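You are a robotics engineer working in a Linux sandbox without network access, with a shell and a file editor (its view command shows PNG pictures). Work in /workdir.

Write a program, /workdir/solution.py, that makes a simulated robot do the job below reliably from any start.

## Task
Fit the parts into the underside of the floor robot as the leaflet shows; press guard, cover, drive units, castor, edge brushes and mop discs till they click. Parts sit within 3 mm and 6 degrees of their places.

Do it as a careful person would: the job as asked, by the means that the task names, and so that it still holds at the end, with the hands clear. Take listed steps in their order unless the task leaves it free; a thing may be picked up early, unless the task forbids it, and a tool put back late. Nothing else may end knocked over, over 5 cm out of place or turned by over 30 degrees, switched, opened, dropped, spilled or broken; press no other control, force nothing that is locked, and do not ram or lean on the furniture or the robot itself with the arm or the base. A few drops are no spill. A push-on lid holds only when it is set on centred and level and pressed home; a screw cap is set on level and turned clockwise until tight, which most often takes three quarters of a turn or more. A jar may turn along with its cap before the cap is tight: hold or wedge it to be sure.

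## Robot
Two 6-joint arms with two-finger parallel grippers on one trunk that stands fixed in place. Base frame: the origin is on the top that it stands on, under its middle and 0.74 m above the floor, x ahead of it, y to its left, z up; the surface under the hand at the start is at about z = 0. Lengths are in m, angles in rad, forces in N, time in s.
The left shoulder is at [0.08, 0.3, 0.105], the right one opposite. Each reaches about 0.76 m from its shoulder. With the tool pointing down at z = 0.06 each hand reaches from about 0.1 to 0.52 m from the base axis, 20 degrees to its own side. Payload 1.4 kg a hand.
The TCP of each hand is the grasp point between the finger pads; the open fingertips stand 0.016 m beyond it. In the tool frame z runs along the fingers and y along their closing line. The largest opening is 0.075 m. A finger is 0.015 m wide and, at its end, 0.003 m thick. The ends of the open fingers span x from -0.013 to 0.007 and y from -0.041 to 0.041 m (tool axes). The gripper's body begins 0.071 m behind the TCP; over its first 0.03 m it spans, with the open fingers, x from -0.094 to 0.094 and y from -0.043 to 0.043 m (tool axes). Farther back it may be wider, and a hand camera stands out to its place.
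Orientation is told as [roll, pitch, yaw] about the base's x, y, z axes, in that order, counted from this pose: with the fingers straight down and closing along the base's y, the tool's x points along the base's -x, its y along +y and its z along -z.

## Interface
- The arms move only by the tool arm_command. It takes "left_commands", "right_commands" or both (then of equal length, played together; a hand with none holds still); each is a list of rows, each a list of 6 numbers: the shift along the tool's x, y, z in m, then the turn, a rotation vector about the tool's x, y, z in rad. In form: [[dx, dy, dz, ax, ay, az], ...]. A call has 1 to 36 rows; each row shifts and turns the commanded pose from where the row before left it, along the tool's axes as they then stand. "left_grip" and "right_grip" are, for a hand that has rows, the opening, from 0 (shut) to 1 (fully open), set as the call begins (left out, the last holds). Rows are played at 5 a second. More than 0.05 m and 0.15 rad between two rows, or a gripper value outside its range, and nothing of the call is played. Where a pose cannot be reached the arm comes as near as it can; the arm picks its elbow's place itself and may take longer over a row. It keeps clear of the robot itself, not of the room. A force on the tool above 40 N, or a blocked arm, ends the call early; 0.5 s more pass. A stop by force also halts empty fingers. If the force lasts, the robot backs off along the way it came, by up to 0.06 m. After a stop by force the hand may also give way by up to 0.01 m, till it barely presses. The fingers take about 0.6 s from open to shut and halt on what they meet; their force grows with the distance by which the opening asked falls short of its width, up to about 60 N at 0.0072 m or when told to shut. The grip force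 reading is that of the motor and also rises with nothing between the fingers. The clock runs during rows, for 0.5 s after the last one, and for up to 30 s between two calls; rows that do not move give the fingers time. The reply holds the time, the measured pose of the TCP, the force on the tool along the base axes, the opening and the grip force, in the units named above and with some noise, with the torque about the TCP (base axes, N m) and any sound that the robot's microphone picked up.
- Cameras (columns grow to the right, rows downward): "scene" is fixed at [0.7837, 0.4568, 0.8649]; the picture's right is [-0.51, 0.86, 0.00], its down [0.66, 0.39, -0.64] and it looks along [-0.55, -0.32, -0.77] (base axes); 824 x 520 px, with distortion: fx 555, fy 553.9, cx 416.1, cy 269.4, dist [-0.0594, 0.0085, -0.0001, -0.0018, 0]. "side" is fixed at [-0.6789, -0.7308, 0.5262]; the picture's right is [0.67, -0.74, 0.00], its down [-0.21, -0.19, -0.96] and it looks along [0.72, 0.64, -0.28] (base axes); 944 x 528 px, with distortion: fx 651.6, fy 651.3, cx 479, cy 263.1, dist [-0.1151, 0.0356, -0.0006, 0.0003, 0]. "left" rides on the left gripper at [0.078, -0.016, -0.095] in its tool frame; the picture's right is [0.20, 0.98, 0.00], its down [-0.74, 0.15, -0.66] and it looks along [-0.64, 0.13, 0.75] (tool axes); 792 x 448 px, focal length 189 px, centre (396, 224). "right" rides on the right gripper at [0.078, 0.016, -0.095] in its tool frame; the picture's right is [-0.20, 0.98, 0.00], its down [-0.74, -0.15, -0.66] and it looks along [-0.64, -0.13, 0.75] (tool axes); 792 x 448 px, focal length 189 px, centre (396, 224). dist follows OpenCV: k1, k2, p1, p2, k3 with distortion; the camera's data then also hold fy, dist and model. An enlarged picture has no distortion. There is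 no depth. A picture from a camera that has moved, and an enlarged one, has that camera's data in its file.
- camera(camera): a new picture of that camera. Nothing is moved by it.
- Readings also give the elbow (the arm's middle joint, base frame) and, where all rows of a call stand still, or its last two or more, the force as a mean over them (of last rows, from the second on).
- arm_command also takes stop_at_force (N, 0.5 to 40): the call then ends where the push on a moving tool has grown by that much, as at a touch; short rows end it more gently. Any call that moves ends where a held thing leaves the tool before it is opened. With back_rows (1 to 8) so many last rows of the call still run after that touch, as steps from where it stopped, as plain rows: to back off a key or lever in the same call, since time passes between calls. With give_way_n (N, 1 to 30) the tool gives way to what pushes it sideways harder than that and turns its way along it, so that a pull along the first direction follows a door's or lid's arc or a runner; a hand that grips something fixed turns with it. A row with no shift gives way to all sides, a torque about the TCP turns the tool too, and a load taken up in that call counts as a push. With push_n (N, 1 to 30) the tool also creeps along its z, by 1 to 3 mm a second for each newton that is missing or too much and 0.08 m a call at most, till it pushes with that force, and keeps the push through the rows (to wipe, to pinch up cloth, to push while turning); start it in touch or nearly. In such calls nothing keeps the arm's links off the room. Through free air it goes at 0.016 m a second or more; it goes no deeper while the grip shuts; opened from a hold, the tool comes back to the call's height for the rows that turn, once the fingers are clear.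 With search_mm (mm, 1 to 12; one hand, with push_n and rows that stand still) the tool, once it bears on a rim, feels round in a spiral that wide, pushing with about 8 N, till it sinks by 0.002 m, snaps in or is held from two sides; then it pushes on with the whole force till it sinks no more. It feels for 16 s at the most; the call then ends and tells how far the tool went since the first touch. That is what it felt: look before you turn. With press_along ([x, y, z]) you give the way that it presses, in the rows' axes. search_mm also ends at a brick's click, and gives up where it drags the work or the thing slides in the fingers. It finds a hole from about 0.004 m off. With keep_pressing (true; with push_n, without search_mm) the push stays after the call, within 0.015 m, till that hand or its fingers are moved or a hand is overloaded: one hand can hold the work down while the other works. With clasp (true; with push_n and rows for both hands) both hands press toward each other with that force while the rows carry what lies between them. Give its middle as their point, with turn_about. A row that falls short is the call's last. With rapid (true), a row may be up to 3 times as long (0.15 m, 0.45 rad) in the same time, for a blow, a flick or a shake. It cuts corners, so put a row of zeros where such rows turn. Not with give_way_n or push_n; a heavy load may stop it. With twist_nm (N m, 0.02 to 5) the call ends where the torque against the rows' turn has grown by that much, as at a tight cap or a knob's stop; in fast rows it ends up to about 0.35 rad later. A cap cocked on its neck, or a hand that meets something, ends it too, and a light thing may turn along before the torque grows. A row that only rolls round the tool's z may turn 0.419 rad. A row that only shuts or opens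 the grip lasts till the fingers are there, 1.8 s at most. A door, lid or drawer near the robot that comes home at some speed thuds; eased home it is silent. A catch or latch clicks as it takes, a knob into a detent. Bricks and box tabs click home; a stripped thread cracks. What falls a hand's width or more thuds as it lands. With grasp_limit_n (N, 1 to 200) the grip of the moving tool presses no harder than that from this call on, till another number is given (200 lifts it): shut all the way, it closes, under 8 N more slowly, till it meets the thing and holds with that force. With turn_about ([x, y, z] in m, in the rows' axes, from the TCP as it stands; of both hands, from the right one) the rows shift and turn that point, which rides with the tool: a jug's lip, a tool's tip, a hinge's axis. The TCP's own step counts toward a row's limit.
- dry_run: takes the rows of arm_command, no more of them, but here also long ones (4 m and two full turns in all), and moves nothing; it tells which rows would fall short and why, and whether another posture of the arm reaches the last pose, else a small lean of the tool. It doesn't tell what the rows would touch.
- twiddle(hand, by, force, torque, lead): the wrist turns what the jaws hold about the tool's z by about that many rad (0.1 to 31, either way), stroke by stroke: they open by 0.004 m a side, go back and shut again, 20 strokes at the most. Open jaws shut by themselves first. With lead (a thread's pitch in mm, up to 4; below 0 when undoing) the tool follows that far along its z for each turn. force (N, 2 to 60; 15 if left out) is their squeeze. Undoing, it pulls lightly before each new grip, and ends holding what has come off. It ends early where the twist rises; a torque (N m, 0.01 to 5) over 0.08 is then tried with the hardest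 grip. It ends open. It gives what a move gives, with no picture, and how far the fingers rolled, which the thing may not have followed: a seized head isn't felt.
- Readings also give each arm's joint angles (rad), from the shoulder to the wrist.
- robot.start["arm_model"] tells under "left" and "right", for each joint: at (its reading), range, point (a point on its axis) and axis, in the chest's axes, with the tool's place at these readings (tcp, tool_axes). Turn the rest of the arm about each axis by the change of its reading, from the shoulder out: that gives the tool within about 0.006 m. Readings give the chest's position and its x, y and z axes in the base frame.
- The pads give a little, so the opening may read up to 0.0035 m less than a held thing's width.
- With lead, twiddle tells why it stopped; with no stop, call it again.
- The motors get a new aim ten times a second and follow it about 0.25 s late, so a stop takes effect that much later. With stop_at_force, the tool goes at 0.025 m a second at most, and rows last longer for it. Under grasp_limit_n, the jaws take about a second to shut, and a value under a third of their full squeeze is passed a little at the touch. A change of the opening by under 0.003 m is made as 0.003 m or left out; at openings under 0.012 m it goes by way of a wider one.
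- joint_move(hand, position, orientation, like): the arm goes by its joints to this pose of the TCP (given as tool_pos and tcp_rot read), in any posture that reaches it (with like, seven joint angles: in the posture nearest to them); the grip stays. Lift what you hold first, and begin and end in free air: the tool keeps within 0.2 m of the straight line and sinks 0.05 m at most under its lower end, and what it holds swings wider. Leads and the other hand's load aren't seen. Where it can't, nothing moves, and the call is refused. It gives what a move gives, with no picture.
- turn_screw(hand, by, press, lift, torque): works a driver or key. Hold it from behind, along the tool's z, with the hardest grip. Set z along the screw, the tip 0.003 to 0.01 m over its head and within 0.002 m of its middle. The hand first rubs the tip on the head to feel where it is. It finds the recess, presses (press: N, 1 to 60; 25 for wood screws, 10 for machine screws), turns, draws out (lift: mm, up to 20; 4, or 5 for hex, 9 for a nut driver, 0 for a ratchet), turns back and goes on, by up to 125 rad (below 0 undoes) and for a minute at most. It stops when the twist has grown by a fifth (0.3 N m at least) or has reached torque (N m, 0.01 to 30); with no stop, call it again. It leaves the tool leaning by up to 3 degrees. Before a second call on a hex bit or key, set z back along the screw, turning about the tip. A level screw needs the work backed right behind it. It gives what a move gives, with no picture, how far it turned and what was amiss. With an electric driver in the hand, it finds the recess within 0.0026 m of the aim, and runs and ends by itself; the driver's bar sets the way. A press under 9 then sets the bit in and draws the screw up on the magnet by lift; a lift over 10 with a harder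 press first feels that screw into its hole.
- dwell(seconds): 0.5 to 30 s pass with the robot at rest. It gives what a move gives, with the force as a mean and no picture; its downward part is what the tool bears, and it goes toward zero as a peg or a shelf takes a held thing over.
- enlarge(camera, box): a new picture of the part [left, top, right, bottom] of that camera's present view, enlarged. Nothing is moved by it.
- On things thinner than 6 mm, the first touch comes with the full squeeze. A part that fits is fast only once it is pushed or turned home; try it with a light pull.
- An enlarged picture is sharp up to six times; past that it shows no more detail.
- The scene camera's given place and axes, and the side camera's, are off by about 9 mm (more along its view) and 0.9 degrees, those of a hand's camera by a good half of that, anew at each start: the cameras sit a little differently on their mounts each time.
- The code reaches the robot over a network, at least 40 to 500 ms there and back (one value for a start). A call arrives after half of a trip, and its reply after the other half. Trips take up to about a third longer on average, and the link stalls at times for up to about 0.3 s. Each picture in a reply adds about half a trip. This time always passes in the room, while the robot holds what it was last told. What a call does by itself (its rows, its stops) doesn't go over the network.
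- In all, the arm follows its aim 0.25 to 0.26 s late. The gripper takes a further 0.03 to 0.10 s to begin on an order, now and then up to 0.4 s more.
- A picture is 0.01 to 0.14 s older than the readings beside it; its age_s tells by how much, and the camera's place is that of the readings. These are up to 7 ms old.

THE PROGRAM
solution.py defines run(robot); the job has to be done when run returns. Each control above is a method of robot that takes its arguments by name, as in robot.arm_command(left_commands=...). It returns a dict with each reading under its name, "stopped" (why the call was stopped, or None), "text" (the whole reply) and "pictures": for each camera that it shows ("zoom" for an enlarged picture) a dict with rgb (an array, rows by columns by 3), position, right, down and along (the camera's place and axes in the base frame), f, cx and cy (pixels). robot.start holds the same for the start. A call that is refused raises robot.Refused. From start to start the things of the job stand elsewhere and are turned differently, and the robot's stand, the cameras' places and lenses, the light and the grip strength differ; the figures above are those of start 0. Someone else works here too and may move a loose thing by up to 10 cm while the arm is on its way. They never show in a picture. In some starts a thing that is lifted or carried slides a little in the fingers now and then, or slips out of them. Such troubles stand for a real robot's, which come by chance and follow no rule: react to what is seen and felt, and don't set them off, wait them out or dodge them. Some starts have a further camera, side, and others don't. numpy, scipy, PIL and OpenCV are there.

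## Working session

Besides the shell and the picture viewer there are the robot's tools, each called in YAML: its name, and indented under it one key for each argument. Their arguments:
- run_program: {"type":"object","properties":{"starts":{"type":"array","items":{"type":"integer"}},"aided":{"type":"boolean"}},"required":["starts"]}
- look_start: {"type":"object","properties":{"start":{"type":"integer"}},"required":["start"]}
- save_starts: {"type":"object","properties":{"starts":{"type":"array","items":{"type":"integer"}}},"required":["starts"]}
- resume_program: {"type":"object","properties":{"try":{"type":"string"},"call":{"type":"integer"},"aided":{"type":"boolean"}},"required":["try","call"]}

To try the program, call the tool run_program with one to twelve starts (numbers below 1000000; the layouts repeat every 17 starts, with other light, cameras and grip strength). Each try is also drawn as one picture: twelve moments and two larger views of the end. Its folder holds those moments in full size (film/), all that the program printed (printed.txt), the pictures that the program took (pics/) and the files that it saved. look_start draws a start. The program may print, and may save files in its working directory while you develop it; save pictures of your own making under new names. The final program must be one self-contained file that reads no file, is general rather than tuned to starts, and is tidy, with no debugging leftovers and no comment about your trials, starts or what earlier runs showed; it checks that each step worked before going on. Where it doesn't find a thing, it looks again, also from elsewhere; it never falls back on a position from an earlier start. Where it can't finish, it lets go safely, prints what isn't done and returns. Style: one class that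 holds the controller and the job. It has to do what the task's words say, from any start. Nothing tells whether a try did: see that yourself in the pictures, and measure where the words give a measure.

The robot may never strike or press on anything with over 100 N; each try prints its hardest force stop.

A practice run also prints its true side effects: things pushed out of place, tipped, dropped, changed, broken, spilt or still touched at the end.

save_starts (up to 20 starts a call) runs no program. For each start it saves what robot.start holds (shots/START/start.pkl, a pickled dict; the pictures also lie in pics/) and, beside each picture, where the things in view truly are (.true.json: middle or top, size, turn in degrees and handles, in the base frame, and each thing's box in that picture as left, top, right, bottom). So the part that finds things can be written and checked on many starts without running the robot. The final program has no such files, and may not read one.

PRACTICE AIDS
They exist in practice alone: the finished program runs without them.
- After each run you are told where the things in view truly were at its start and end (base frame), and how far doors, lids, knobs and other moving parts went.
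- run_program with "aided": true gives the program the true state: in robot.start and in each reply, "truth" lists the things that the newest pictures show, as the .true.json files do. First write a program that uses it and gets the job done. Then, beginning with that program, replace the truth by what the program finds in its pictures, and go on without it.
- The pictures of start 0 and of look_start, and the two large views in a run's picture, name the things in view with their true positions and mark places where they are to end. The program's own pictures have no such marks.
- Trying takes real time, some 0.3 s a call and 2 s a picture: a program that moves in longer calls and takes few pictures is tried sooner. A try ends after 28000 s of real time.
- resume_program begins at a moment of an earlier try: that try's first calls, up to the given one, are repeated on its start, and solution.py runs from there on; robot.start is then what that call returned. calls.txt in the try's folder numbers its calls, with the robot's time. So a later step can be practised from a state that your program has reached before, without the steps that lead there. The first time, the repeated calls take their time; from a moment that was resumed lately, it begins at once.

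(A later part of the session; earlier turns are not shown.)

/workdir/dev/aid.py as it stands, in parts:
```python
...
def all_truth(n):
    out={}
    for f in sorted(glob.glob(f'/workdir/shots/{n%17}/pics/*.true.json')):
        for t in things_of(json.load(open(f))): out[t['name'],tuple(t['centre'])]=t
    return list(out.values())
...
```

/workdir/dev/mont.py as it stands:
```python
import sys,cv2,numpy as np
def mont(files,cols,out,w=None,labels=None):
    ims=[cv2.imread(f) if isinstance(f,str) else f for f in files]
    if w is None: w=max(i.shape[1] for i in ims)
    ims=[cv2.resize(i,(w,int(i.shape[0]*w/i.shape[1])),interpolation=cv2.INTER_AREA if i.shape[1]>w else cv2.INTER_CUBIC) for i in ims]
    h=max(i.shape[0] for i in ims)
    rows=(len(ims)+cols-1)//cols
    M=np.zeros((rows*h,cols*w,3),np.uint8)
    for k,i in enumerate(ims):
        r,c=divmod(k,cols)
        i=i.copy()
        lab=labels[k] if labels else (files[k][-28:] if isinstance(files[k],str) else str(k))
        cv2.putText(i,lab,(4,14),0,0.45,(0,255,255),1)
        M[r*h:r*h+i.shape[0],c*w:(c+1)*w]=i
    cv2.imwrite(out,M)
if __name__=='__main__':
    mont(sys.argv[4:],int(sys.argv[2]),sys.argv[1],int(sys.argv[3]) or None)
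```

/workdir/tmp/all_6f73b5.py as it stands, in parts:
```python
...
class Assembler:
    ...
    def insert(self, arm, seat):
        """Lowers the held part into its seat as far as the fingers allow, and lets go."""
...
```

```bash
cd /workdir; cat dev/src/d_vision.py; cat dev/aid.py
```

```text
# ---------------------------------------------------------------- pictures

# Log red/green, log blue/green and log brightness of each paint, less those of the green board.
PAINT_MEANS = np.array([(0, 0, 0), (0.82, -0.37, 0.05), (-0.36, 0.7, -0.05), (-0.16, 0.45, 0.16),
                        (0.15, 0.18, 0.1), (0.175, 0.19, -0.17), (0.18, 0.15, -0.78), (0.19, 0.12, 0.5),
                        (0, 0, -0.1), (0.105, 0.135, 0.02)], np.float32)
PAINT_SIGMAS = np.array([(99, 99, 99), (0.16, 0.24, 0.5), (0.27, 0.2, 0.6), (0.09, 0.07, 0.33),
                         (0.04, 0.04, 0.45), (0.035, 0.03, 0.28), (0.055, 0.05, 0.36), (0.04, 0.035, 0.42),
                         (0.035, 0.035, 0.35), (0.04, 0.05, 0.22)], np.float32)
TINT_AXES = np.array([(1, 0, 1 / 3), (-1, -1, 1 / 3), (0, 1, 1 / 3)], np.float32)


def tint(colours):
    return np.log(colours.astype(np.float32) + 8) @ TINT_AXES


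def likeness(tints, paints):
    return (1 + np.sum(((tints - PAINT_MEANS[paints]) / PAINT_SIGMAS[paints]) ** 2, -1) / 12) ** -3


def board_tint(pictures):
    """The tint of the green board in one camera's pictures, or None if it does not show."""
    tints = np.concatenate([tint(cv2.blur(p["rgb"], (5, 5))[::4, ::4]).reshape(-1, 3) for p in pictures])
    green = tints[(tints[:, 0] + tints[:, 1] < -0.24) & (tints[:, :2] < -0.02).all(1)]
    return np.median(green, 0) if len(green) > 200 else None


def camera_pose(picture):
    axes = np.stack([picture["right"], picture["down"], picture["along"]], 1)
    return pose(Rotation.from_matrix(axes).as_matrix(), picture["position"])


def make_view(picture, place, blockers=(), balance=None):
    """A picture taken from place. blockers: (hulls, pose) pairs that stand in front of things."""
    return Record(image=cv2.GaussianBlur(picture["rgb"], (0, 0), 0.7), pose=place, f=picture["f"],
                  middle=np.array([picture["cx"], picture["cy"]]) - 0.5, blockers=list(blockers),
                  balance=balance, cache={})


def altered(view, **changes):
    return Record(**{**vars(view), **changes})


def pixels(view, local):
    """Pixels of points in the camera's axes, and which of them lie in the picture."""
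    spots = local[..., :2] / np.maximum(local[..., 2:], 0.01) * view.f + view.middle
    height, width = view.image.shape[:2]
    inside = (spots > 3).all(-1) & (spots[..., 0] < width - 4) & (spots[..., 1] < height - 4)
    return spots, inside & (local[..., 2] > 0.02)


def blocked(view, points):
    out = np.zeros(len(points), bool)
    for hulls, place in view.blockers:
        out |= hidden(points, view.pose[:3, 3], hulls, place)
    return out


def visible_edges(model, place, view, most=400):
    edges = outline(model, carry(inverse(place), view.pose[:3, 3]))
    world = carry(place, edges.points)
    keep = np.flatnonzero(pixels(view, carry(inverse(view.pose), world))[1])
    keep = keep[~blocked(view, world[keep])]
    keep = keep[np.linspace(0, len(keep) - 1, min(most, len(keep))).astype(int)]
    return Record(**{key: value[keep] for key, value in vars(edges).items()})


def edge_lines(view, relative, edges):
    """Edge points in the camera's axes, their pixels and their normals in the picture."""
    local = carry(relative, edges.points)
    way = edges.tangents @ np.swapaxes(relative[..., :3, :3], -1, -2)
    way = unit(way[..., :2] * local[..., 2:] - local[..., :2] * way[..., 2:])
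    return local, pixels(view, local)[0], way[..., ::-1] * [-1, 1]


def edge_candidates(view, spots, normals, edges, reach):
    """Offsets and strengths of the brightness steps along each edge point's normal."""
    steps = np.arange(-reach - 3, reach + 4)
    line = spots[:, None] + steps[:, None] * normals[:, None]
    aside = (normals[:, ::-1] * [1.5, -1.5])[:, None]
    profile = sum(cv2.remap(view.image, (line + k * aside).astype(np.float32), None, cv2.INTER_LINEAR,
                            borderMode=cv2.BORDER_REPLICATE).astype(np.float32) for k in (-1, 0, 1)) / 3
    change = profile[:, 3:-1] - profile[:, 1:-3]
    size = norm(change)
    before, here, after = size[:, :-2], size[:, 1:-1], size[:, 2:]
    strength = here / (norm(profile[:, 3:-3]) + 25)
    peak = (here >= before) & (here > after) & (strength > 0.04)
    peak &= change[:, 1:-1].sum(2) * edges.step[:, None] >= 0
    offsets = steps[3:-3] + 0.5 * (before - after) / np.minimum(before - 2 * here + after, -1e-6)
    strength = np.where(peak, np.minimum(strength / 0.2, 1.0), 0.0)
    if view.balance is not None:
        for side, colours in enumerate((profile[:, :-6], profile[:, 6:])):
            strength *= 0.2 + 0.8 * likeness(tint(colours) - view.balance, edges.paints[:, side, None])
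    return np.where(peak, offsets, 0.0), strength


def match_edges(view, place, edges, blur, pivot):
    """For each edge point: how far its edge is off (pixels), how sure, and the Jacobian."""
    relative = inverse(view.pose) @ place
    local, spots, normals = edge_lines(view, relative, edges)
    offsets, strength = edge_candidates(view, spots, normals, edges, int(2.5 * blur + 2))
    chance = strength * np.exp(-0.5 * (offsets / blur) ** 2)
    rows, best = np.arange(len(spots)), chance.argmax(1)
    slope = np.c_[normals, -np.sum(normals * local[:, :2], 1) / local[:, 2]] * view.f / local[:, 2:]
    slope = slope @ view.pose[:3, :3].T
    lever = (edges.points - pivot) @ place[:3, :3].T
    return offsets[rows, best], chance[rows, best] / (chance.sum(1) + 0.1), np.c_[slope, cross(lever, slope)]


def refine(model, place, views, prior, blurs=(4, 3, 2, 1.5, 1, 1), anchor=None):
    """Fits the model's edges to the views. prior: information about the step from anchor."""
    anchor = place if anchor is None else anchor
    found = Record(pose=place, support=0.0, count=0, information=prior)
    for stage, blur in enumerate(blurs):
        if stage % 3 == 0:
            seen = [(view, edges) for view in views
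                    for edges in [visible_edges(model, found.pose, view)] if len(edges.points) > 5]
        if not seen:
            break
        weights = np.concatenate([edges.weight for _, edges in seen])
        for _ in range(2):
            offset, sure, jacobian = map(np.concatenate, zip(*(
                match_edges(view, found.pose, edges, blur, model.centre) for view, edges in seen)))
            scaled = jacobian.T * (sure * weights / (2.0 * blur ** 2))
            information = scaled @ jacobian + prior
            step = np.linalg.solve(information, scaled @ offset + prior @ gap(found.pose, anchor, model.centre))
            found = Record(pose=nudge(found.pose, step, model.centre), count=len(sure),
                           support=np.average(sure, weights=weights), information=information)
    return found


def view_tints(view):
    if "tints" not in view.cache:
        view.cache["tints"] = tint(cv2.GaussianBlur(view.image, (0, 0), 1.2)) - view.balance
    return view.cache["tints"]


def edge_distances(view):
    """For eight directions, each pixel's distance to the nearest edge that faces that way."""
    if "distances" not in view.cache:
        smooth = cv2.GaussianBlur(np.log(view.image.astype(np.float32) + 20), (0, 0), 0.9)
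        dx, dy = cv2.Sobel(smooth, -1, 1, 0), cv2.Sobel(smooth, -1, 0, 1)
        xx, yy, xy = (np.einsum("ijk,ijk->ij", a, b) for a, b in ((dx, dx), (dy, dy), (dx, dy)))
        angle, size = 0.5 * np.arctan2(2 * xy, xx - yy), 1000 * np.sqrt(np.hypot(xx - yy, 2 * xy))
        thin = cv2.Canny(*((size * f(angle)).astype(np.int16) for f in (np.cos, np.sin)), 170, 300, L2gradient=True)
        sector = np.where(thin > 0, np.floor(angle * 8 / np.pi).astype(np.int8) % 8, -1)
        away = [cv2.distanceTransform(((sector != k) & (sector != (k - 1) % 8)).astype(np.uint8), cv2.DIST_L2, 3)
                for k in range(8)]
        view.cache["distances"] = (3 * np.minimum(away, 85)).astype(np.uint8)
    return view.cache["distances"]


def visible_skin(model, place, view, most=80):
    eye = carry(inverse(place), view.pose[:3, 3])
    keep = np.flatnonzero(np.sum(unit(eye - model.skin) * model.skin_normals, 1) > 0.2)
    keep = keep[np.linspace(0, len(keep) - 1, min(most, len(keep))).astype(int)]
    keep = keep[~hidden(model.skin[keep], eye, model.hulls) & ~blocked(view, carry(place, model.skin[keep]))]
    return model.skin[keep], model.skin_paints[keep]


def rate_colours(model, middle, poses, views, most=80, fussy=False):
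    """How well the colours in the views bear out poses that lie around middle. fussy: each paint has to show."""
    total, count = np.zeros((2, len(poses), len(PAINT_MEANS)))
    for view in views:
        points, paints = visible_skin(model, middle, view, most)
        spots, inside = pixels(view, carry((inverse(view.pose) @ poses).astype(np.float32), points))
        x, y = np.moveaxis(np.rint(spots * inside[..., None]).astype(int), -1, 0)
        which = np.eye(len(PAINT_MEANS))[paints]
        total += (likeness(view_tints(view)[y, x], paints) * inside) @ which
        count += inside @ which
    worst = np.sqrt(((total + 1) / (count + 1)).min(1)) if fussy else 1.0
    return worst * total.sum(1) / (0.7 * count.sum(1) + 0.3 * count.sum(1).max() + 4)


def rate_edges(model, middle, poses, views, blur):
    """How well the edges in the views bear them out, to within blur (m)."""
    total, count = np.zeros((2, len(poses)))
    for view in views:
        edges = visible_edges(model, middle, view, 120)
        local, spots, normals = edge_lines(view, (inverse(view.pose) @ poses).astype(np.float32), edges)
        inside = pixels(view, local)[1]
        x, y = np.moveaxis(np.rint(spots * inside[..., None]).astype(int), -1, 0)
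        sector = np.rint(np.arctan2(normals[..., 1], normals[..., 0]) * 8 / np.pi).astype(int) % 8
        off = edge_distances(view)[sector, y, x] / 3 / (1 + blur * view.f / np.maximum(local[..., 2], 0.02))
        total += (np.exp(-0.5 * off ** 2) * inside) @ edges.weight
        count += inside @ edges.weight
    return total / (0.7 * count + 0.3 * count.max() + 4)


def rate(model, middle, poses, views, blur):
    return rate_colours(model, middle, poses, views), rate_edges(model, middle, poses, views, blur)


def prospects(model, stances, spots, views, blur, count):
    """The best few poses, apart from each other, out of all stances at all spots, with their ratings."""
    if not len(spots):
        return []
    views = [altered(view, blockers=[]) for view in views]
    middle, places = shift(*spots.mean(0)), pose(position=spots)
    colours = np.max([rate_colours(model, middle @ stance, places @ stance, views, 30, fussy=True)
                      for stance in stances[::len(stances) // 10 + 1]], 0)
    places = places[np.argsort(-colours)[:200]] if colours.max() > 0.1 else places[:0]
    found = []
    if len(places):
        scores = np.array([np.prod(rate(model, middle @ stance, places @ stance, views, blur), 0) for stance in stances])
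        for _ in range(count):
            stance, place = np.unravel_index(scores.argmax(), scores.shape)
            found.append((places[place] @ stances[stance], scores[stance, place]))
            alike = norm(gap(stances[stance], stances)[:, 3:]) < 0.5
            scores[np.ix_(alike, norm(places[:, :3, 3] - places[place, :3, 3]) < 0.025)] = 0.0
    return found


def anneal(model, start, covariance, views, rounds=6, count=160):
    """The best pose that a shrinking random search around start comes upon, and its rating."""
    random = np.random.default_rng(0)
    scale = np.r_[1, 1, 1, [0.6 * model.radius] * 3]
    precision = np.linalg.inv(covariance)
    mean, spread_now = np.zeros(6), covariance
    for _ in range(rounds):
        steps = mean + np.vstack([np.zeros(6), random.multivariate_normal(np.zeros(6), spread_now, count)])
        blur = max(0.3 * norm(np.sqrt(np.diag(spread_now)) * scale), 0.7 * MM)
        poses = nudge(start, steps, model.centre)
        score = np.mean(rate(model, poses[0], poses, views, blur), 0)
        order = np.argsort(0.003 * np.sum(steps @ precision * steps, 1) - score)[:count // 12]
        mean = np.average(steps[order], 0, np.arange(len(order), 0, -1) ** 2)
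        spread_now = 0.7 * np.cov(steps[order].T) + 0.15 * spread_now
    return Record(pose=poses[order[0]], score=score[order[0]])


def locate(model, start, covariance, views, coarse=True):
    """Search, then edge fit. quality is the product of the colour and edge ratings."""
    guess = anneal(model, start, covariance, views).pose if coarse else start
    found = refine(model, guess, views, np.linalg.inv(covariance), (6, 4, 3, 2, 1.5, 1, 1), start)
    found.colour, found.edge = (float(r[0]) for r in rate(model, found.pose, found.pose[None], views, 0.4 * MM))
    found.quality = np.sqrt(found.colour) * found.edge
    return found
from lib import *
NAMES=dict(zip(["brush roller","roller guard","battery pack","battery cover","drive unit","ball castor","dust box","filter cassette","edge brush","mop disc"],range(10)))
def things_of(d):
    return d if isinstance(d,list) else d.get('things',d)
def true_pose(kind,t):
    R=spin(np.radians(t['yaw']))
    if t['tilt']>60: R=R@kind.lying
    return shift(*t['centre'])@R@shift(*-kind.model.centre)
def true_deck(ts):
    t=[t for t in ts if t['name']=='floor robot'][0]; return shift(*t['centre'][:2],DECK_HEIGHT)@spin(np.radians(t['yaw']))
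def all_truth(n):
    out={}
    for f in sorted(glob.glob(f'/workdir/shots/{n%17}/pics/*.true.json')):
        for t in things_of(json.load(open(f))): out[t['name'],tuple(t['centre'])]=t
    return list(out.values())
def adopt(J,ts):
    W=J.deck@inverse(true_deck(ts)); J.parts=[]
    if J.board is None: J.board=shift(J.deck[0,3]-0.008,J.deck[1,3])@spin(-np.pi/2); J.leaflet=J.board@shift(y=0.172)
    for t in ts:
        if t['name'] in NAMES:
            k=J.kinds[NAMES[t['name']]]; J.parts.append(Record(kind=k,pose=W@true_pose(k,t),seat=None,tilt=t['tilt'],clicked=False,presses=0,last=None))
        if t['name']=='floor robot board':
            J.board=W@shift(*t['centre'][:2])@spin(np.radians(t['yaw']))
            if J.board[0,1]<0: J.board=J.board@spin(np.pi)
            J.leaflet=J.board@shift(y=0.172)
    for p in J.parts:
        if 1<p.tilt<60:
            c=carry(inverse(J.board),p.pose[:3,3])[:2]; k=np.argmax(np.abs(c)-[.39,.16]); out=J.board[:3,k]*np.sign(c[k])
            p.pose=nudge(p.pose,np.r_[0,0,0,cross(Z_AXIS,out)*np.radians(p.tilt)],p.kind.model.centre)
class Fake:
    def __init__(s,n): s.start=pickle.load(open(f'/workdir/shots/{n}/start.pkl','rb'))
class Tap:
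    """logs calls, counts them"""
    def __init__(s,robot,count=0): s.r=robot; s.n=count; s.start=robot.start; s.Refused=robot.Refused; s.f=open('log.txt','a'); s.last=None
    def note(s,*a): print(*a,file=s.f,flush=True)
    def __getattr__(s,name):
        def call(**k):
            s.n+=1; r=getattr(s.r,name)(**k); s.last=r
            o={a:(len(b) if a.endswith('commands') else np.round(b,3) if a!='camera' and a!='hand' else b) for a,b in k.items() if a not in('like','position','orientation')}
            h=k.get('hand') or ('left' if 'left_commands' in k else 'right' if 'right_commands' in k else None)
            extra=[l for l in r['text'].split('\n') if not l.startswith(('t:','left_','right_','chest','left joints','right joints','stopped'))]
            s.note(s.n,name,' '.join(f'{a}={b}' for a,b in o.items()),*(('z',round(r[h+'_tool_pos'][2]*1e3,1),'F',r[h+'_wrist_force'],'op',r[h+'_opening'],r[h+'_grasp_force']) if h else ()),r['stopped'] or '',' | '.join(extra)[:400] if h else '')
            return r
        return call
def save(J,name):
    r=J.robot; J.robot=None; pickle.dump((r.n,J.__dict__),open(name+'.pkl','wb')); J.robot=r; r.note('checkpoint',name,r.n)
def load(robot,f):
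    n,d=pickle.load(open(f,'rb')); J=Assembler.__new__(Assembler); J.__dict__=d; J.robot=Tap(robot,n) if robot else None
    J.__dict__.setdefault('stand',np.eye(4)); J.__dict__.setdefault('mishaps',[]); J.__dict__.setdefault('daring',0.0); J.__dict__.setdefault('venture',None); [a.__dict__.setdefault('stopped',None) for a in J.arms]; J.kinds=part_kinds(); J.deck_model=deck_shape()
    for p in J.parts: p.kind=[k for k in J.kinds if k.name==p.kind.name][0]
    return J
def fmt(T): return np.r_[T[:3,3]*1e3,np.degrees(rotvec(T[:3,:3]))].round(1)
def fgap(g): return np.r_[g[:3]*1e3,np.degrees(g[3:])].round(1)
def _trace(self,tag,*a):
    if self.robot is None or not hasattr(self.robot,'note'): return
    if len(a)==4 and hasattr(a[0],'image'):
        view,model,found,start=a
        if start is None: return self.robot.note('   ',tag,'nothing')
        self.robot.note('   ',tag,f'q {found.quality:.2f} c {found.colour:.2f} e {found.edge:.2f} s {found.support:.2f} n {found.count}',fgap(gap(start,found.pose,model.centre)))
        cv2.imwrite(f'v{self.robot.n:04d}_{tag}{"b"*len(glob.glob(f"v{self.robot.n:04d}_{tag}*"))}.jpg',draw(view,model,found.pose),[1,80])
    elif tag=='checkpoint': save(self,f'c{self.robot.n}')
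    elif tag=='move':
        m=a[0]; self.robot.note('>>',self.robot.n,m.part.kind.name,m.arm.name,f'grip {fgap(gap(m.part.kind.grips[0].pose,m.grip.pose)).round()} cost {m.grip.cost:.1f} total {m.total:.1f} from',(m.start[:3,3]*1e3).round(),f'tilt {np.degrees(tilt_of(m.start)):.0f} to','seat' if m.seat is not None else f'{(m.stand[:3,3]*1e3).round()} tilt {np.degrees(tilt_of(m.stand)):.0f}')
    elif isinstance(a[0],np.ndarray) and len(a)==1: self.robot.note(' >',self.robot.n,tag,fgap(a[0]))
    else: self.robot.note('>>',self.robot.n,tag,*a)
Assembler.trace=_trace
def view_of(J,arm,f,opening=None):
    p=loadpic(f); q=joint_angles(arm.side,camera_pose(p)@inverse(arm.given_mount))[0]
    v=make_view(p,true_camera(arm,q),[(hand_shape(arm.opening if opening is None else opening).hulls,true_tool(arm,q))],arm.balance); v.q=q; return v
def pic_of(run,call):
    fs=sorted(glob.glob(run+'/pics/*_zoom.png'),key=lambda f:int(os.path.basename(f).split('_')[0]))
    calls=[int(l.split()[0]) for l in open(run+'/log.txt') if l.split()[1:2]==['enlarge']]
    return fs[calls.index(call)-len(calls)]
```

```bash
cd /workdir; R=runs/026_start152; ls $R | grep -E "^v0(2[4-9]|3[0-4])"; sed -n '/^>> 240/,/^>> 341/p' $R/log.txt | cut -c1-150 | head -130
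```

```text
v0240_part.jpg
v0245_part.jpg
v0252_part.jpg
v0259_part.jpg
v0266_part.jpg
v0273_part.jpg
v0276_part.jpg
v0277_deck.jpg
v0283_part.jpg
v0284_deck.jpg
v0290_part.jpg
v0291_deck.jpg
v0297_part.jpg
v0298_deck.jpg
v0305_part.jpg
v0306_deck.jpg
v0312_part.jpg
v0313_deck.jpg
v0319_part.jpg
v0320_deck.jpg
v0326_part.jpg
v0327_deck.jpg
v0340_deck.jpg
v0341_part.jpg
v0344_part.jpg
v0345_part.jpg
v0347_part.jpg
v0348_part.jpg
>> 240 roller guard right grip [ -2.   0.   1.   0. -10.   0.] cost 0.0 total 1.5 from [376.  39.  12.] tilt 0 to seat
241 arm_command right_commands=4 z 169.0 F [-3.0, -1.5, -1.9] op 0.0381 0.1  
242 arm_command right_commands=36 z 90.2 F [-3.6, -3.8, -2.3] op 0.0381 0.1  
243 arm_command right_commands=3 z 88.9 F [-2.5, -2.8, -1.3] op 0.0381 0.1  
244 arm_command right_commands=4 right_grip=0.867 z 89.2 F [-1.9, -1.7, -1.4] op 0.0651 0.2  
245 enlarge camera=right box=[107   0 541 245]  
    part q 0.84 c 0.81 e 0.93 s 0.83 n 325 [ 1.5  2.1  0.8  0.7 -0.4  0.8]
246 arm_command right_commands=10 z 61.0 F [2.1, 2.4, 9.0] op 0.0654 0.2  
247 arm_command right_commands=3 z 60.5 F [-1.0, 0.0, 9.7] op 0.0654 0.3  
248 arm_command right_commands=3 z 54.6 F [1.2, 0.0, 3.0] op 0.0651 0.1  
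249 arm_command right_commands=3 z 54.6 F [-0.4, -0.6, 3.1] op 0.0651 0.1  
250 arm_command right_commands=3 z 54.4 F [1.2, -0.2, 2.8] op 0.0651 0.1  
251 arm_command right_commands=3 z 54.3 F [1.3, 0.1, 2.2] op 0.0651 0.0  
252 enlarge camera=right box=[125   0 585 260]  
    part q 0.81 c 0.77 e 0.92 s 0.86 n 229 [ 0.  -3.5 -0.9 -0.6  0.3 -0.5]
253 arm_command right_commands=5 z 49.5 F [-1.1, 0.0, 0.4] op 0.0651 0.0  
254 arm_command right_commands=3 z 49.1 F [0.8, 0.8, 1.7] op 0.0651 0.1  
255 arm_command right_commands=3 z 46.7 F [0.6, 0.3, 1.3] op 0.0651 0.0  
256 arm_command right_commands=3 z 46.7 F [-3.3, -3.0, 0.4] op 0.0651 0.0  
257 arm_command right_commands=3 z 46.7 F [-2.4, -1.3, -1.4] op 0.0651 0.0  
258 arm_command right_commands=3 z 46.7 F [-2.6, -3.3, -1.5] op 0.0651 0.0  
259 enlarge camera=right box=[ 93   0 576 273]  
    part q 0.79 c 0.70 e 0.94 s 0.87 n 272 [ 1.9  1.5  0.8  0.6  0.2 -0. ]
260 arm_command right_commands=3 z 54.6 F [-2.2, -3.5, -1.7] op 0.0651 0.0  
261 arm_command right_commands=3 z 51.7 F [-0.2, -1.5, -0.5] op 0.0651 0.0  
262 arm_command right_commands=3 z 51.5 F [-0.1, 0.0, 1.4] op 0.0651 0.0  
263 arm_command right_commands=3 z 51.1 F [-0.5, -0.8, 0.0] op 0.0651 0.1  
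264 arm_command right_commands=3 z 50.9 F [1.1, -0.1, 1.4] op 0.0651 0.0  
265 arm_command right_commands=3 z 50.7 F [-0.8, 0.4, 0.9] op 0.0651 0.2  
266 enlarge camera=right box=[ 96   0 572 270]  
    part q 0.78 c 0.71 e 0.93 s 0.83 n 272 [-0.1 -0.1 -0.5 -0.1  0.   0.1]
267 arm_command right_commands=6 z 37.6 F [3.8, 2.0, 2.6] op 0.0651 0.2  
268 arm_command right_commands=3 z 37.4 F [1.1, 1.3, 1.3] op 0.0651 0.0  
269 arm_command right_commands=3 z 36.9 F [1.1, -0.1, 0.9] op 0.0651 0.1  
270 arm_command right_commands=3 z 36.8 F [1.8, -0.2, 2.4] op 0.0651 0.0  
271 arm_command right_commands=4 grasp_limit_n=45.0 right_grip=0.0 z 34.8 F [0.0, 0.2, 3.8] op 0.048 40.9  
272 arm_command right_commands=10 z 86.9 F [-2.6, -3.5, -1.4] op 0.048 41.0  
273 enlarge camera=right box=[ 81   0 591 289]  
    part q 0.78 c 0.70 e 0.93 s 0.85 n 250 [-0.1 -0.2  0.2 -0.1 -0.4 -0.3]
274 arm_command right_commands=11 z 200.7 F [0.2, 1.0, 0.7] op 0.048 41.2  
275 arm_command right_commands=7 z 128.0 F [1.3, -0.1, 0.8] op 0.048 41.4  
276 enlarge camera=right box=[ 82   0 593 289]  
    part q 0.77 c 0.72 e 0.91 s 0.82 n 250 [ 0.   0.   0.  -0.  -0.1 -0. ]
277 enlarge camera=right box=[ 74   0 619 308]  
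    deck q 0.65 c 0.57 e 0.87 s 0.84 n 400 [-0.1 -1.1 -0.5  0.1 -0.1 -0.1]
 > 277 miss [  7.8  -9.  -22.3  -1.1  -0.6  -1.1]
278 arm_command right_commands=7 z 107.5 F [-0.1, 1.0, 1.0] op 0.048 41.5  
279 arm_command right_commands=3 z 103.1 F [-1.8, 0.3, -2.6] op 0.048 40.9  
280 arm_command right_commands=3 z 105.4 F [0.9, 0.9, -0.5] op 0.048 41.1  
281 arm_command right_commands=3 z 105.4 F [-0.4, 1.3, -0.1] op 0.048 40.9  
282 arm_command right_commands=3 z 105.3 F [0.6, -0.8, -0.1] op 0.048 40.4  
283 enlarge camera=right box=[ 82   0 593 289]  
    part q 0.78 c 0.73 e 0.92 s 0.85 n 250 [ 0.  -0.   0.   0.1  0.2  0. ]
284 enlarge camera=right box=[ 38   0 673 359]  
    deck q 0.67 c 0.60 e 0.87 s 0.83 n 400 [-0.8  0.8 -0.3  0.3 -0.   0. ]
 > 284 miss [ 3.5 -1.3  0.5 -0.5 -0.8 -0.2]
285 arm_command right_commands=3 z 105.5 F [-0.1, -1.1, -1.3] op 0.048 41.3  
286 arm_command right_commands=3 z 105.8 F [0.0, 0.8, -0.9] op 0.048 40.9  
287 arm_command right_commands=3 z 105.7 F [0.2, -0.3, -0.9] op 0.048 41.3  
288 arm_command right_commands=3 z 105.7 F [-0.1, 0.3, 0.0] op 0.048 41.7  
289 arm_command right_commands=3 z 105.6 F [-0.5, 0.1, -0.3] op 0.048 40.9  
290 enlarge camera=right box=[ 82   0 593 289]  
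    part q 0.77 c 0.73 e 0.90 s 0.84 n 251 [ 0.  -0.  -0.   0.   0.2 -0. ]
291 enlarge camera=right box=[ 28   0 690 374]  
    deck q 0.67 c 0.60 e 0.86 s 0.82 n 400 [-0.3 -0.  -0.4  0.3 -0.  -0.2]
 > 291 miss [ 2.3 -4.2  0.1 -0.8 -0.6 -0.5]
292 arm_command right_commands=3 z 105.1 F [0.7, -0.7, 0.9] op 0.048 40.7  
293 arm_command right_commands=3 z 104.9 F [0.8, 0.7, -0.2] op 0.048 41.0  
294 arm_command right_commands=3 z 105.2 F [1.8, 0.5, 0.8] op 0.048 40.9  
295 arm_command right_commands=3 z 105.1 F [0.7, 0.0, 0.2] op 0.048 41.0  
296 arm_command right_commands=3 z 105.0 F [0.4, 1.2, -1.0] op 0.048 40.6  
297 enlarge camera=right box=[ 82   0 593 289]  
    part q 0.77 c 0.72 e 0.91 s 0.85 n 251 [-0.   0.  -0.  -0.   0.1  0. ]
298 enlarge camera=right box=[ 36   0 696 373]  
    deck q 0.68 c 0.62 e 0.86 s 0.82 n 400 [ 0.1 -1.  -0.3  0.1 -0.1 -0.2]
 > 298 miss [ 1.7 -4.5  0.8 -0.8 -0.5 -0.2]
299 arm_command right_commands=5 z 103.8 F [-1.9, 0.9, 2.7] op 0.048 40.9  
 > 299 dipped [-2.   5.7  0.9  0.8  0.8  0.4]
300 arm_command right_commands=3 z 103.7 F [2.1, -1.1, 4.8] op 0.048 41.1  
301 arm_command right_commands=3 z 102.4 F [0.4, 0.7, 5.6] op 0.048 41.5  
302 arm_command right_commands=3 z 102.0 F [1.4, -1.5, 9.4] op 0.048 41.4  
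303 arm_command right_commands=3 z 102.8 F [1.1, -0.5, 3.4] op 0.048 41.4  
304 arm_command right_commands=4 z 110.3 F [-0.2, -0.6, -1.5] op 0.048 41.1  
305 enlarge camera=right box=[ 82   0 593 289]  
    part q 0.80 c 0.75 e 0.92 s 0.85 n 250 [ 0.  -0.1  0.1 -0.9 -0.2  0. ]
306 enlarge camera=right box=[ 50   0 652 341]  
    deck q 0.68 c 0.60 e 0.88 s 0.84 n 400 [-0.3 -0.5 -0.   0.2 -0.2 -0.1]
 > 306 miss [ 6.1 -3.3 -4.3  0.5 -0.9 -0.6]
307 arm_command right_commands=4 z 104.9 F [1.1, 0.7, 0.7] op 0.048 41.0  
308 arm_command right_commands=3 z 106.5 F [1.5, 0.3, -0.1] op 0.048 41.1  
309 arm_command right_commands=3 z 106.7 F [-1.7, -0.3, -0.9] op 0.048 41.5  
310 arm_command right_commands=3 z 106.7 F [-2.4, -0.4, 0.2] op 0.048 40.6  
311 arm_command right_commands=3 z 106.6 F [-0.4, -0.2, 0.1] op 0.048 40.8  
312 enlarge camera=right box=[ 83   0 591 288]  
    part q 0.77 c 0.72 e 0.91 s 0.85 n 249 [-0.  -0.   0.1  0.   0.   0. ]
313 enlarge camera=right box=[ 71   0 683 346]  
    deck q 0.68 c 0.61 e 0.87 s 0.84 n 400 [-0.1  0.8 -0.7  0.1 -0.1  0.1]
 > 313 miss [ 0.9  1.1 -1.3  0.1  0.3 -0. ]
314 arm_command right_commands=3 z 106.8 F [-1.4, -1.3, -1.4] op 0.048 40.8  
315 arm_command right_commands=3 z 106.4 F [-1.9, 0.4, -0.1] op 0.048 40.4  
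316 arm_command right_commands=3 z 105.5 F [-0.7, 0.1, 0.2] op 0.048 41.4  
317 arm_command right_commands=3 z 105.2 F [0.1, -0.3, 0.4] op 0.048 40.9  
318 arm_command right_commands=3 z 105.3 F [0.2, -0.1, 0.3] op 0.048 40.7  
319 enlarge camera=right box=[ 82   0 591 288]  
    part q 0.76 c 0.71 e 0.90 s 0.85 n 249 [ 0. -0.  0. -0. -0. -0.]
320 enlarge camera=right box=[ 54   0 690 360]  
    deck q 0.66 c 0.62 e 0.84 s 0.81 n 400 [ 0.2 -0.9 -0.4  0.1 -0.3 -0.2]
 > 320 miss [ 1.6 -2.   0.3 -0.1 -0.1 -0.5]
321 arm_command right_commands=3 z 105.5 F [-1.4, -0.2, -1.8] op 0.048 41.3  
322 arm_command right_commands=3 z 105.5 F [-0.5, -0.2, -1.1] op 0.048 40.6  
323 arm_command right_commands=3 z 105.7 F [0.3, -0.1, 0.2] op 0.048 40.9  
324 arm_command right_commands=3 z 105.7 F [-0.2, 0.8, -0.1] op 0.048 41.1  
325 arm_command right_commands=3 z 105.7 F [0.3, -0.3, -0.8] op 0.048 41.0  
326 enlarge camera=right box=[ 82   0 591 288]  
    part q 0.76 c 0.74 e 0.89 s 0.83 n 249 [-0.  0. -0. -0. -0. -0.]
327 enlarge camera=right box=[ 56   0 690 359]  
    deck q 0.69 c 0.62 e 0.88 s 0.83 n 400 [-0.1  0.3 -0.3  0.1 -0.2  0. ]
 > 327 miss [ 0.9 -0.8 -0.  -0.1 -0.1 -0.2]
328 arm_command right_commands=5 z 102.8 F [-0.7, -0.3, 0.8] op 0.048 41.0  
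 > 328 dipped [-1.6  1.6  0.   0.1  0.8  0.3]
329 arm_command right_commands=3 z 101.5 F [1.5, -1.6, 4.6] op 0.048 40.9  
330 arm_command right_commands=3 z 96.1 F [2.1, -2.0, 1.3] op 0.048 40.8  
331 arm_command right_commands=3 z 96.5 F [2.0, -2.9, -0.2] op 0.048 41.7  
332 arm_command right_commands=4 z 96.1 F [3.6, -1.0, 2.0] op 0.048 41.1  
 > 332 down [-0.7  1.4  1.4  0.1 -0.2  0.5]
333 arm_command right_commands=3 z 94.9 F [3.7, -1.1, 8.1] op 0.048 41.0  
334 arm_command right_commands=3 z 94.3 F [4.4, -1.8, 15.9] op 0.048 41.3  
335 arm_command right_commands=3 z 93.9 F [3.3, -1.6, 17.9] op 0.048 40.9  
336 arm_command right_commands=3 z 91.7 F [5.3, -3.1, 21.1] op 0.048 41.2  heard: snap
337 arm_command right_commands=3 z 94.0 F [3.0, -1.6, 2.9] op 0.048 40.8  
```

```bash
cd /workdir; R=runs/026_start152; python dev/mont.py tmp/m.png 3 600 $R/v0344_part.jpg $R/v0345_part.jpg $R/v0378_part.jpg $R/v024[0-9]_part.jpg $R/v025[0-9]_part.jpg | tail -1; python - <<E
import sys; sys.path.insert(0,'dev')
from aid import *
for t in all_truth(16):
    if t['name'] in('battery pack','roller guard'): print({k:t[k] for k in t if k in('name','centre','yaw','tilt','size')})
E
```

```text
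{'name': 'battery pack', 'centre': [0.303, 0.046, 0.028], 'size': [0.071, 0.037, 0.032], 'yaw': -67.0, 'tilt': 0}
{'name': 'roller guard', 'centre': [0.375, 0.04, 0.019], 'size': [0.164, 0.049, 0.013], 'yaw': -90.0, 'tilt': 0}
```

View /workdir/tmp/m.png

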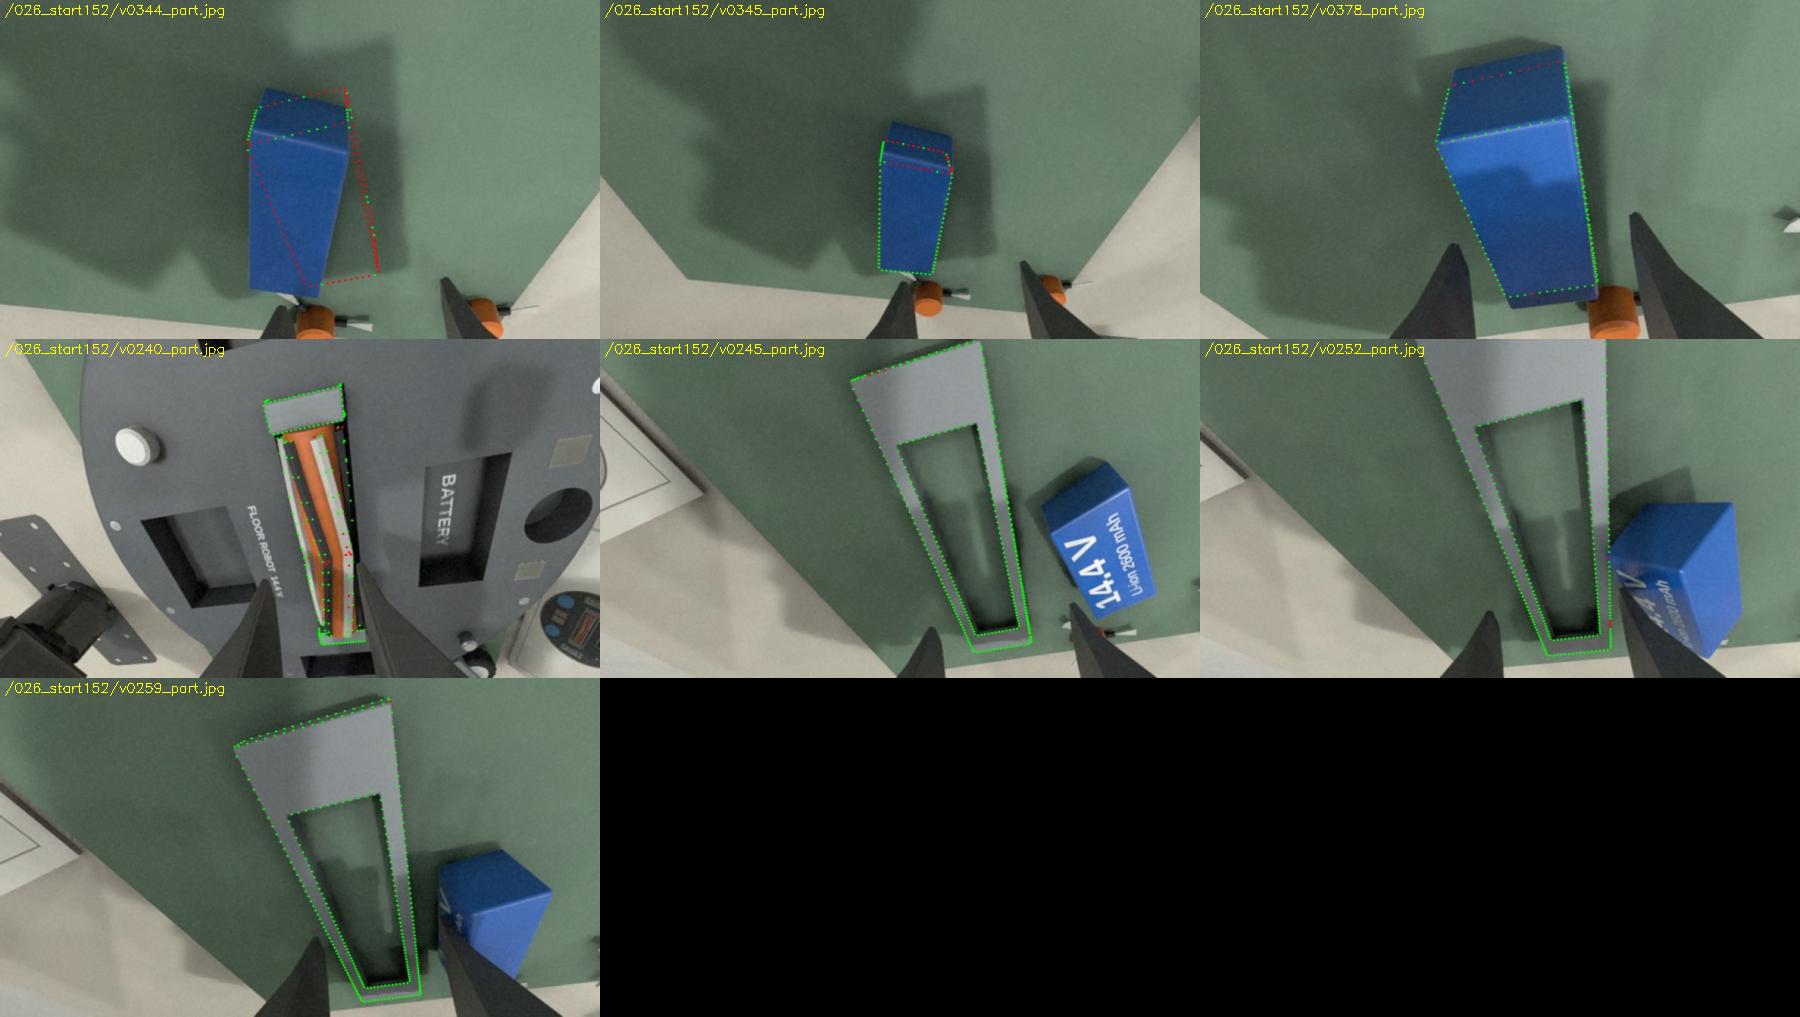

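```bash
cd /workdir; R=runs/026_start148; sed -n '/^>> 246/,/^>> 267/p' $R/log.txt | cut -c1-150; python dev/mont.py tmp/m.png 3 600 $R/v024[7-9]_part.jpg $R/v025[0-9]_part.jpg | tail -1;  grep -h "left the tool" runs/0[12]*/log.txt /dev/null | wc -l; grep "left the tool" runs/0[12]*/log.txt | cut -c1-150
```

```text
>> 246 battery cover right grip [ -2.   0.   1.   0. -10.   0.] cost 0.0 total 1.9 from [  78. -108.    0.] tilt 0 to seat
247 arm_command right_commands=18 z 91.8 F [0.8, 0.8, 1.2] op 0.0458 0.0  
248 arm_command right_commands=4 z 63.4 F [0.4, -0.3, 0.5] op 0.0458 0.0  
249 arm_command right_commands=4 right_grip=0.827 z 62.3 F [-0.3, -0.3, 1.6] op 0.0617 0.1  
250 enlarge camera=right box=[228  73 515 235]  
    part q 0.50 c 0.27 e 0.95 s 0.77 n 138 [0.6 0.8 2.3 0.4 0.2 0.6]
251 arm_command right_commands=7 z 39.9 F [-0.3, -0.3, 0.8] op 0.0617 0.1  right hand out of reach, approached as far as the arm can: row 5 (row 5: th
252 arm_command right_commands=3 z 39.8 F [-0.2, 0.4, 0.8] op 0.0617 0.1  right hand out of reach, approached as far as the arm can: row 1 (row 1: the
253 arm_command right_commands=3 z 39.7 F [0.4, 0.1, 1.1] op 0.0617 0.0  right hand out of reach, approached as far as the arm can: row 1 (row 1: the 
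254 arm_command right_commands=3 z 39.6 F [0.5, 0.4, 0.9] op 0.0617 0.0  right hand out of reach, approached as far as the arm can: row 1 (row 1: the 
255 arm_command right_commands=3 z 39.5 F [-0.8, 0.3, 0.8] op 0.0617 0.0  right hand out of reach, approached as far as the arm can: row 1 (row 1: the
256 arm_command right_commands=3 z 39.5 F [0.1, -0.1, 1.5] op 0.0617 0.1  right hand out of reach, approached as far as the arm can: row 1 (row 1: the
257 enlarge camera=right box=[243 103 500 248]  
    part q 0.41 c 0.18 e 0.95 s 0.75 n 138 [ 0.2  0.   0.  -0.   0.1 -0.1]
258 arm_command right_commands=6 z 39.5 F [-0.4, 0.2, 0.4] op 0.0617 0.0  right hand out of reach, approached as far as the arm can: row 1 (row 1: the
259 arm_command right_commands=3 z 39.5 F [-0.5, 0.2, 1.1] op 0.0617 0.1  right hand out of reach, approached as far as the arm can: row 1 (row 1: the
260 arm_command right_commands=7 z 61.9 F [-0.1, 0.0, -2.2] op 0.0617 0.2  
>> 260 TROUBLE the fingers do not get around the battery cover
checkpoint c260 260
261 arm_command right_commands=10 z 103.0 F [-0.5, -1.2, -1.1] op 0.0617 0.0  
262 joint_move hand=right z 103.4 F [-0.1, 0.4, 0.2] op 0.0617 0.1  
263 arm_command right_commands=36 z 208.0 F [0.9, 0.6, -1.0] op 0.0617 0.0  
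264 arm_command right_commands=12 z 232.6 F [-0.9, 0.0, -1.5] op 0.0617 0.0  
265 arm_command right_commands=4 right_grip=1.0 z 233.1 F [-0.3, 0.5, -1.5] op 0.0747 0.1  
266 enlarge camera=right box=[ 36   0 488 255]  
267 enlarge camera=right box=[ 53   3 483 246]  
    deck q 0.75 c 0.68 e 0.91 s 0.84 n 400 [ 0.3 -0.4 -0.4 -0.4 -0.1 -0. ]
>> 267 battery cover right grip [ -2.   0.   1.   0. -10.   0.] cost 0.0 total 2.5 from [  78. -107.    0.] tilt 0 to seat
5
runs/012_start0/log.txt:70 arm_command left_commands=10 z 77.2 F [-0.4, -0.8, -1.2] op 0.0122 0.0 stopped in row 10 (left hand): the held thing left t
runs/019_start0/log.txt:318 arm_command left_commands=7 z 171.9 F [-0.8, -0.5, -1.4] op 0.0 1.2 stopped in row 6 (left hand): the held thing left the 
runs/025_start126/log.txt:656 arm_command right_commands=10 z 76.0 F [-0.1, -0.6, -0.8] op 0.0 37.9 stopped in row 10 (right hand): the held thing lef
runs/025_start135/log.txt:981 arm_command left_commands=17 z 184.0 F [1.3, -0.3, 1.0] op 0.0 32.9 stopped in row 11 (left hand): the held thing left t
runs/026_start152/log.txt:139 arm_command left_commands=10 z 78.6 F [-2.6, 0.2, -0.9] op 0.0006 0.1 stopped in row 8 (left hand): the held thing left [ WARN:0@0.009] global loadsave.cpp:275 findDecoder imread_('runs/026_start148/v024[7-9]_part.jpg'): can't open/read file: check file path/integrity
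Traceback (most recent call last):
  File "/workdir/dev/mont.py", line 17, in <module>
    mont(sys.argv[4:],int(sys.argv[2]),sys.argv[1],int(sys.argv[3]) or None)
    ~~~~^^^^^^^^^^^^^^^^^^^^^^^^^^^^^^^^^^^^^^^^^^^^^^^^^^^^^^^^^^^^^^^^^^^^
  File "/workdir/dev/mont.py", line 5, in mont
    ims=[cv2.resize(i,(w,int(i.shape[0]*w/i.shape[1])),interpolation=cv2.INTER_AREA if i.shape[1]>w else cv2.INTER_CUBIC) for i in ims]
                             ^^^^^^^
AttributeError: 'NoneType' object has no attribute 'shape'
```

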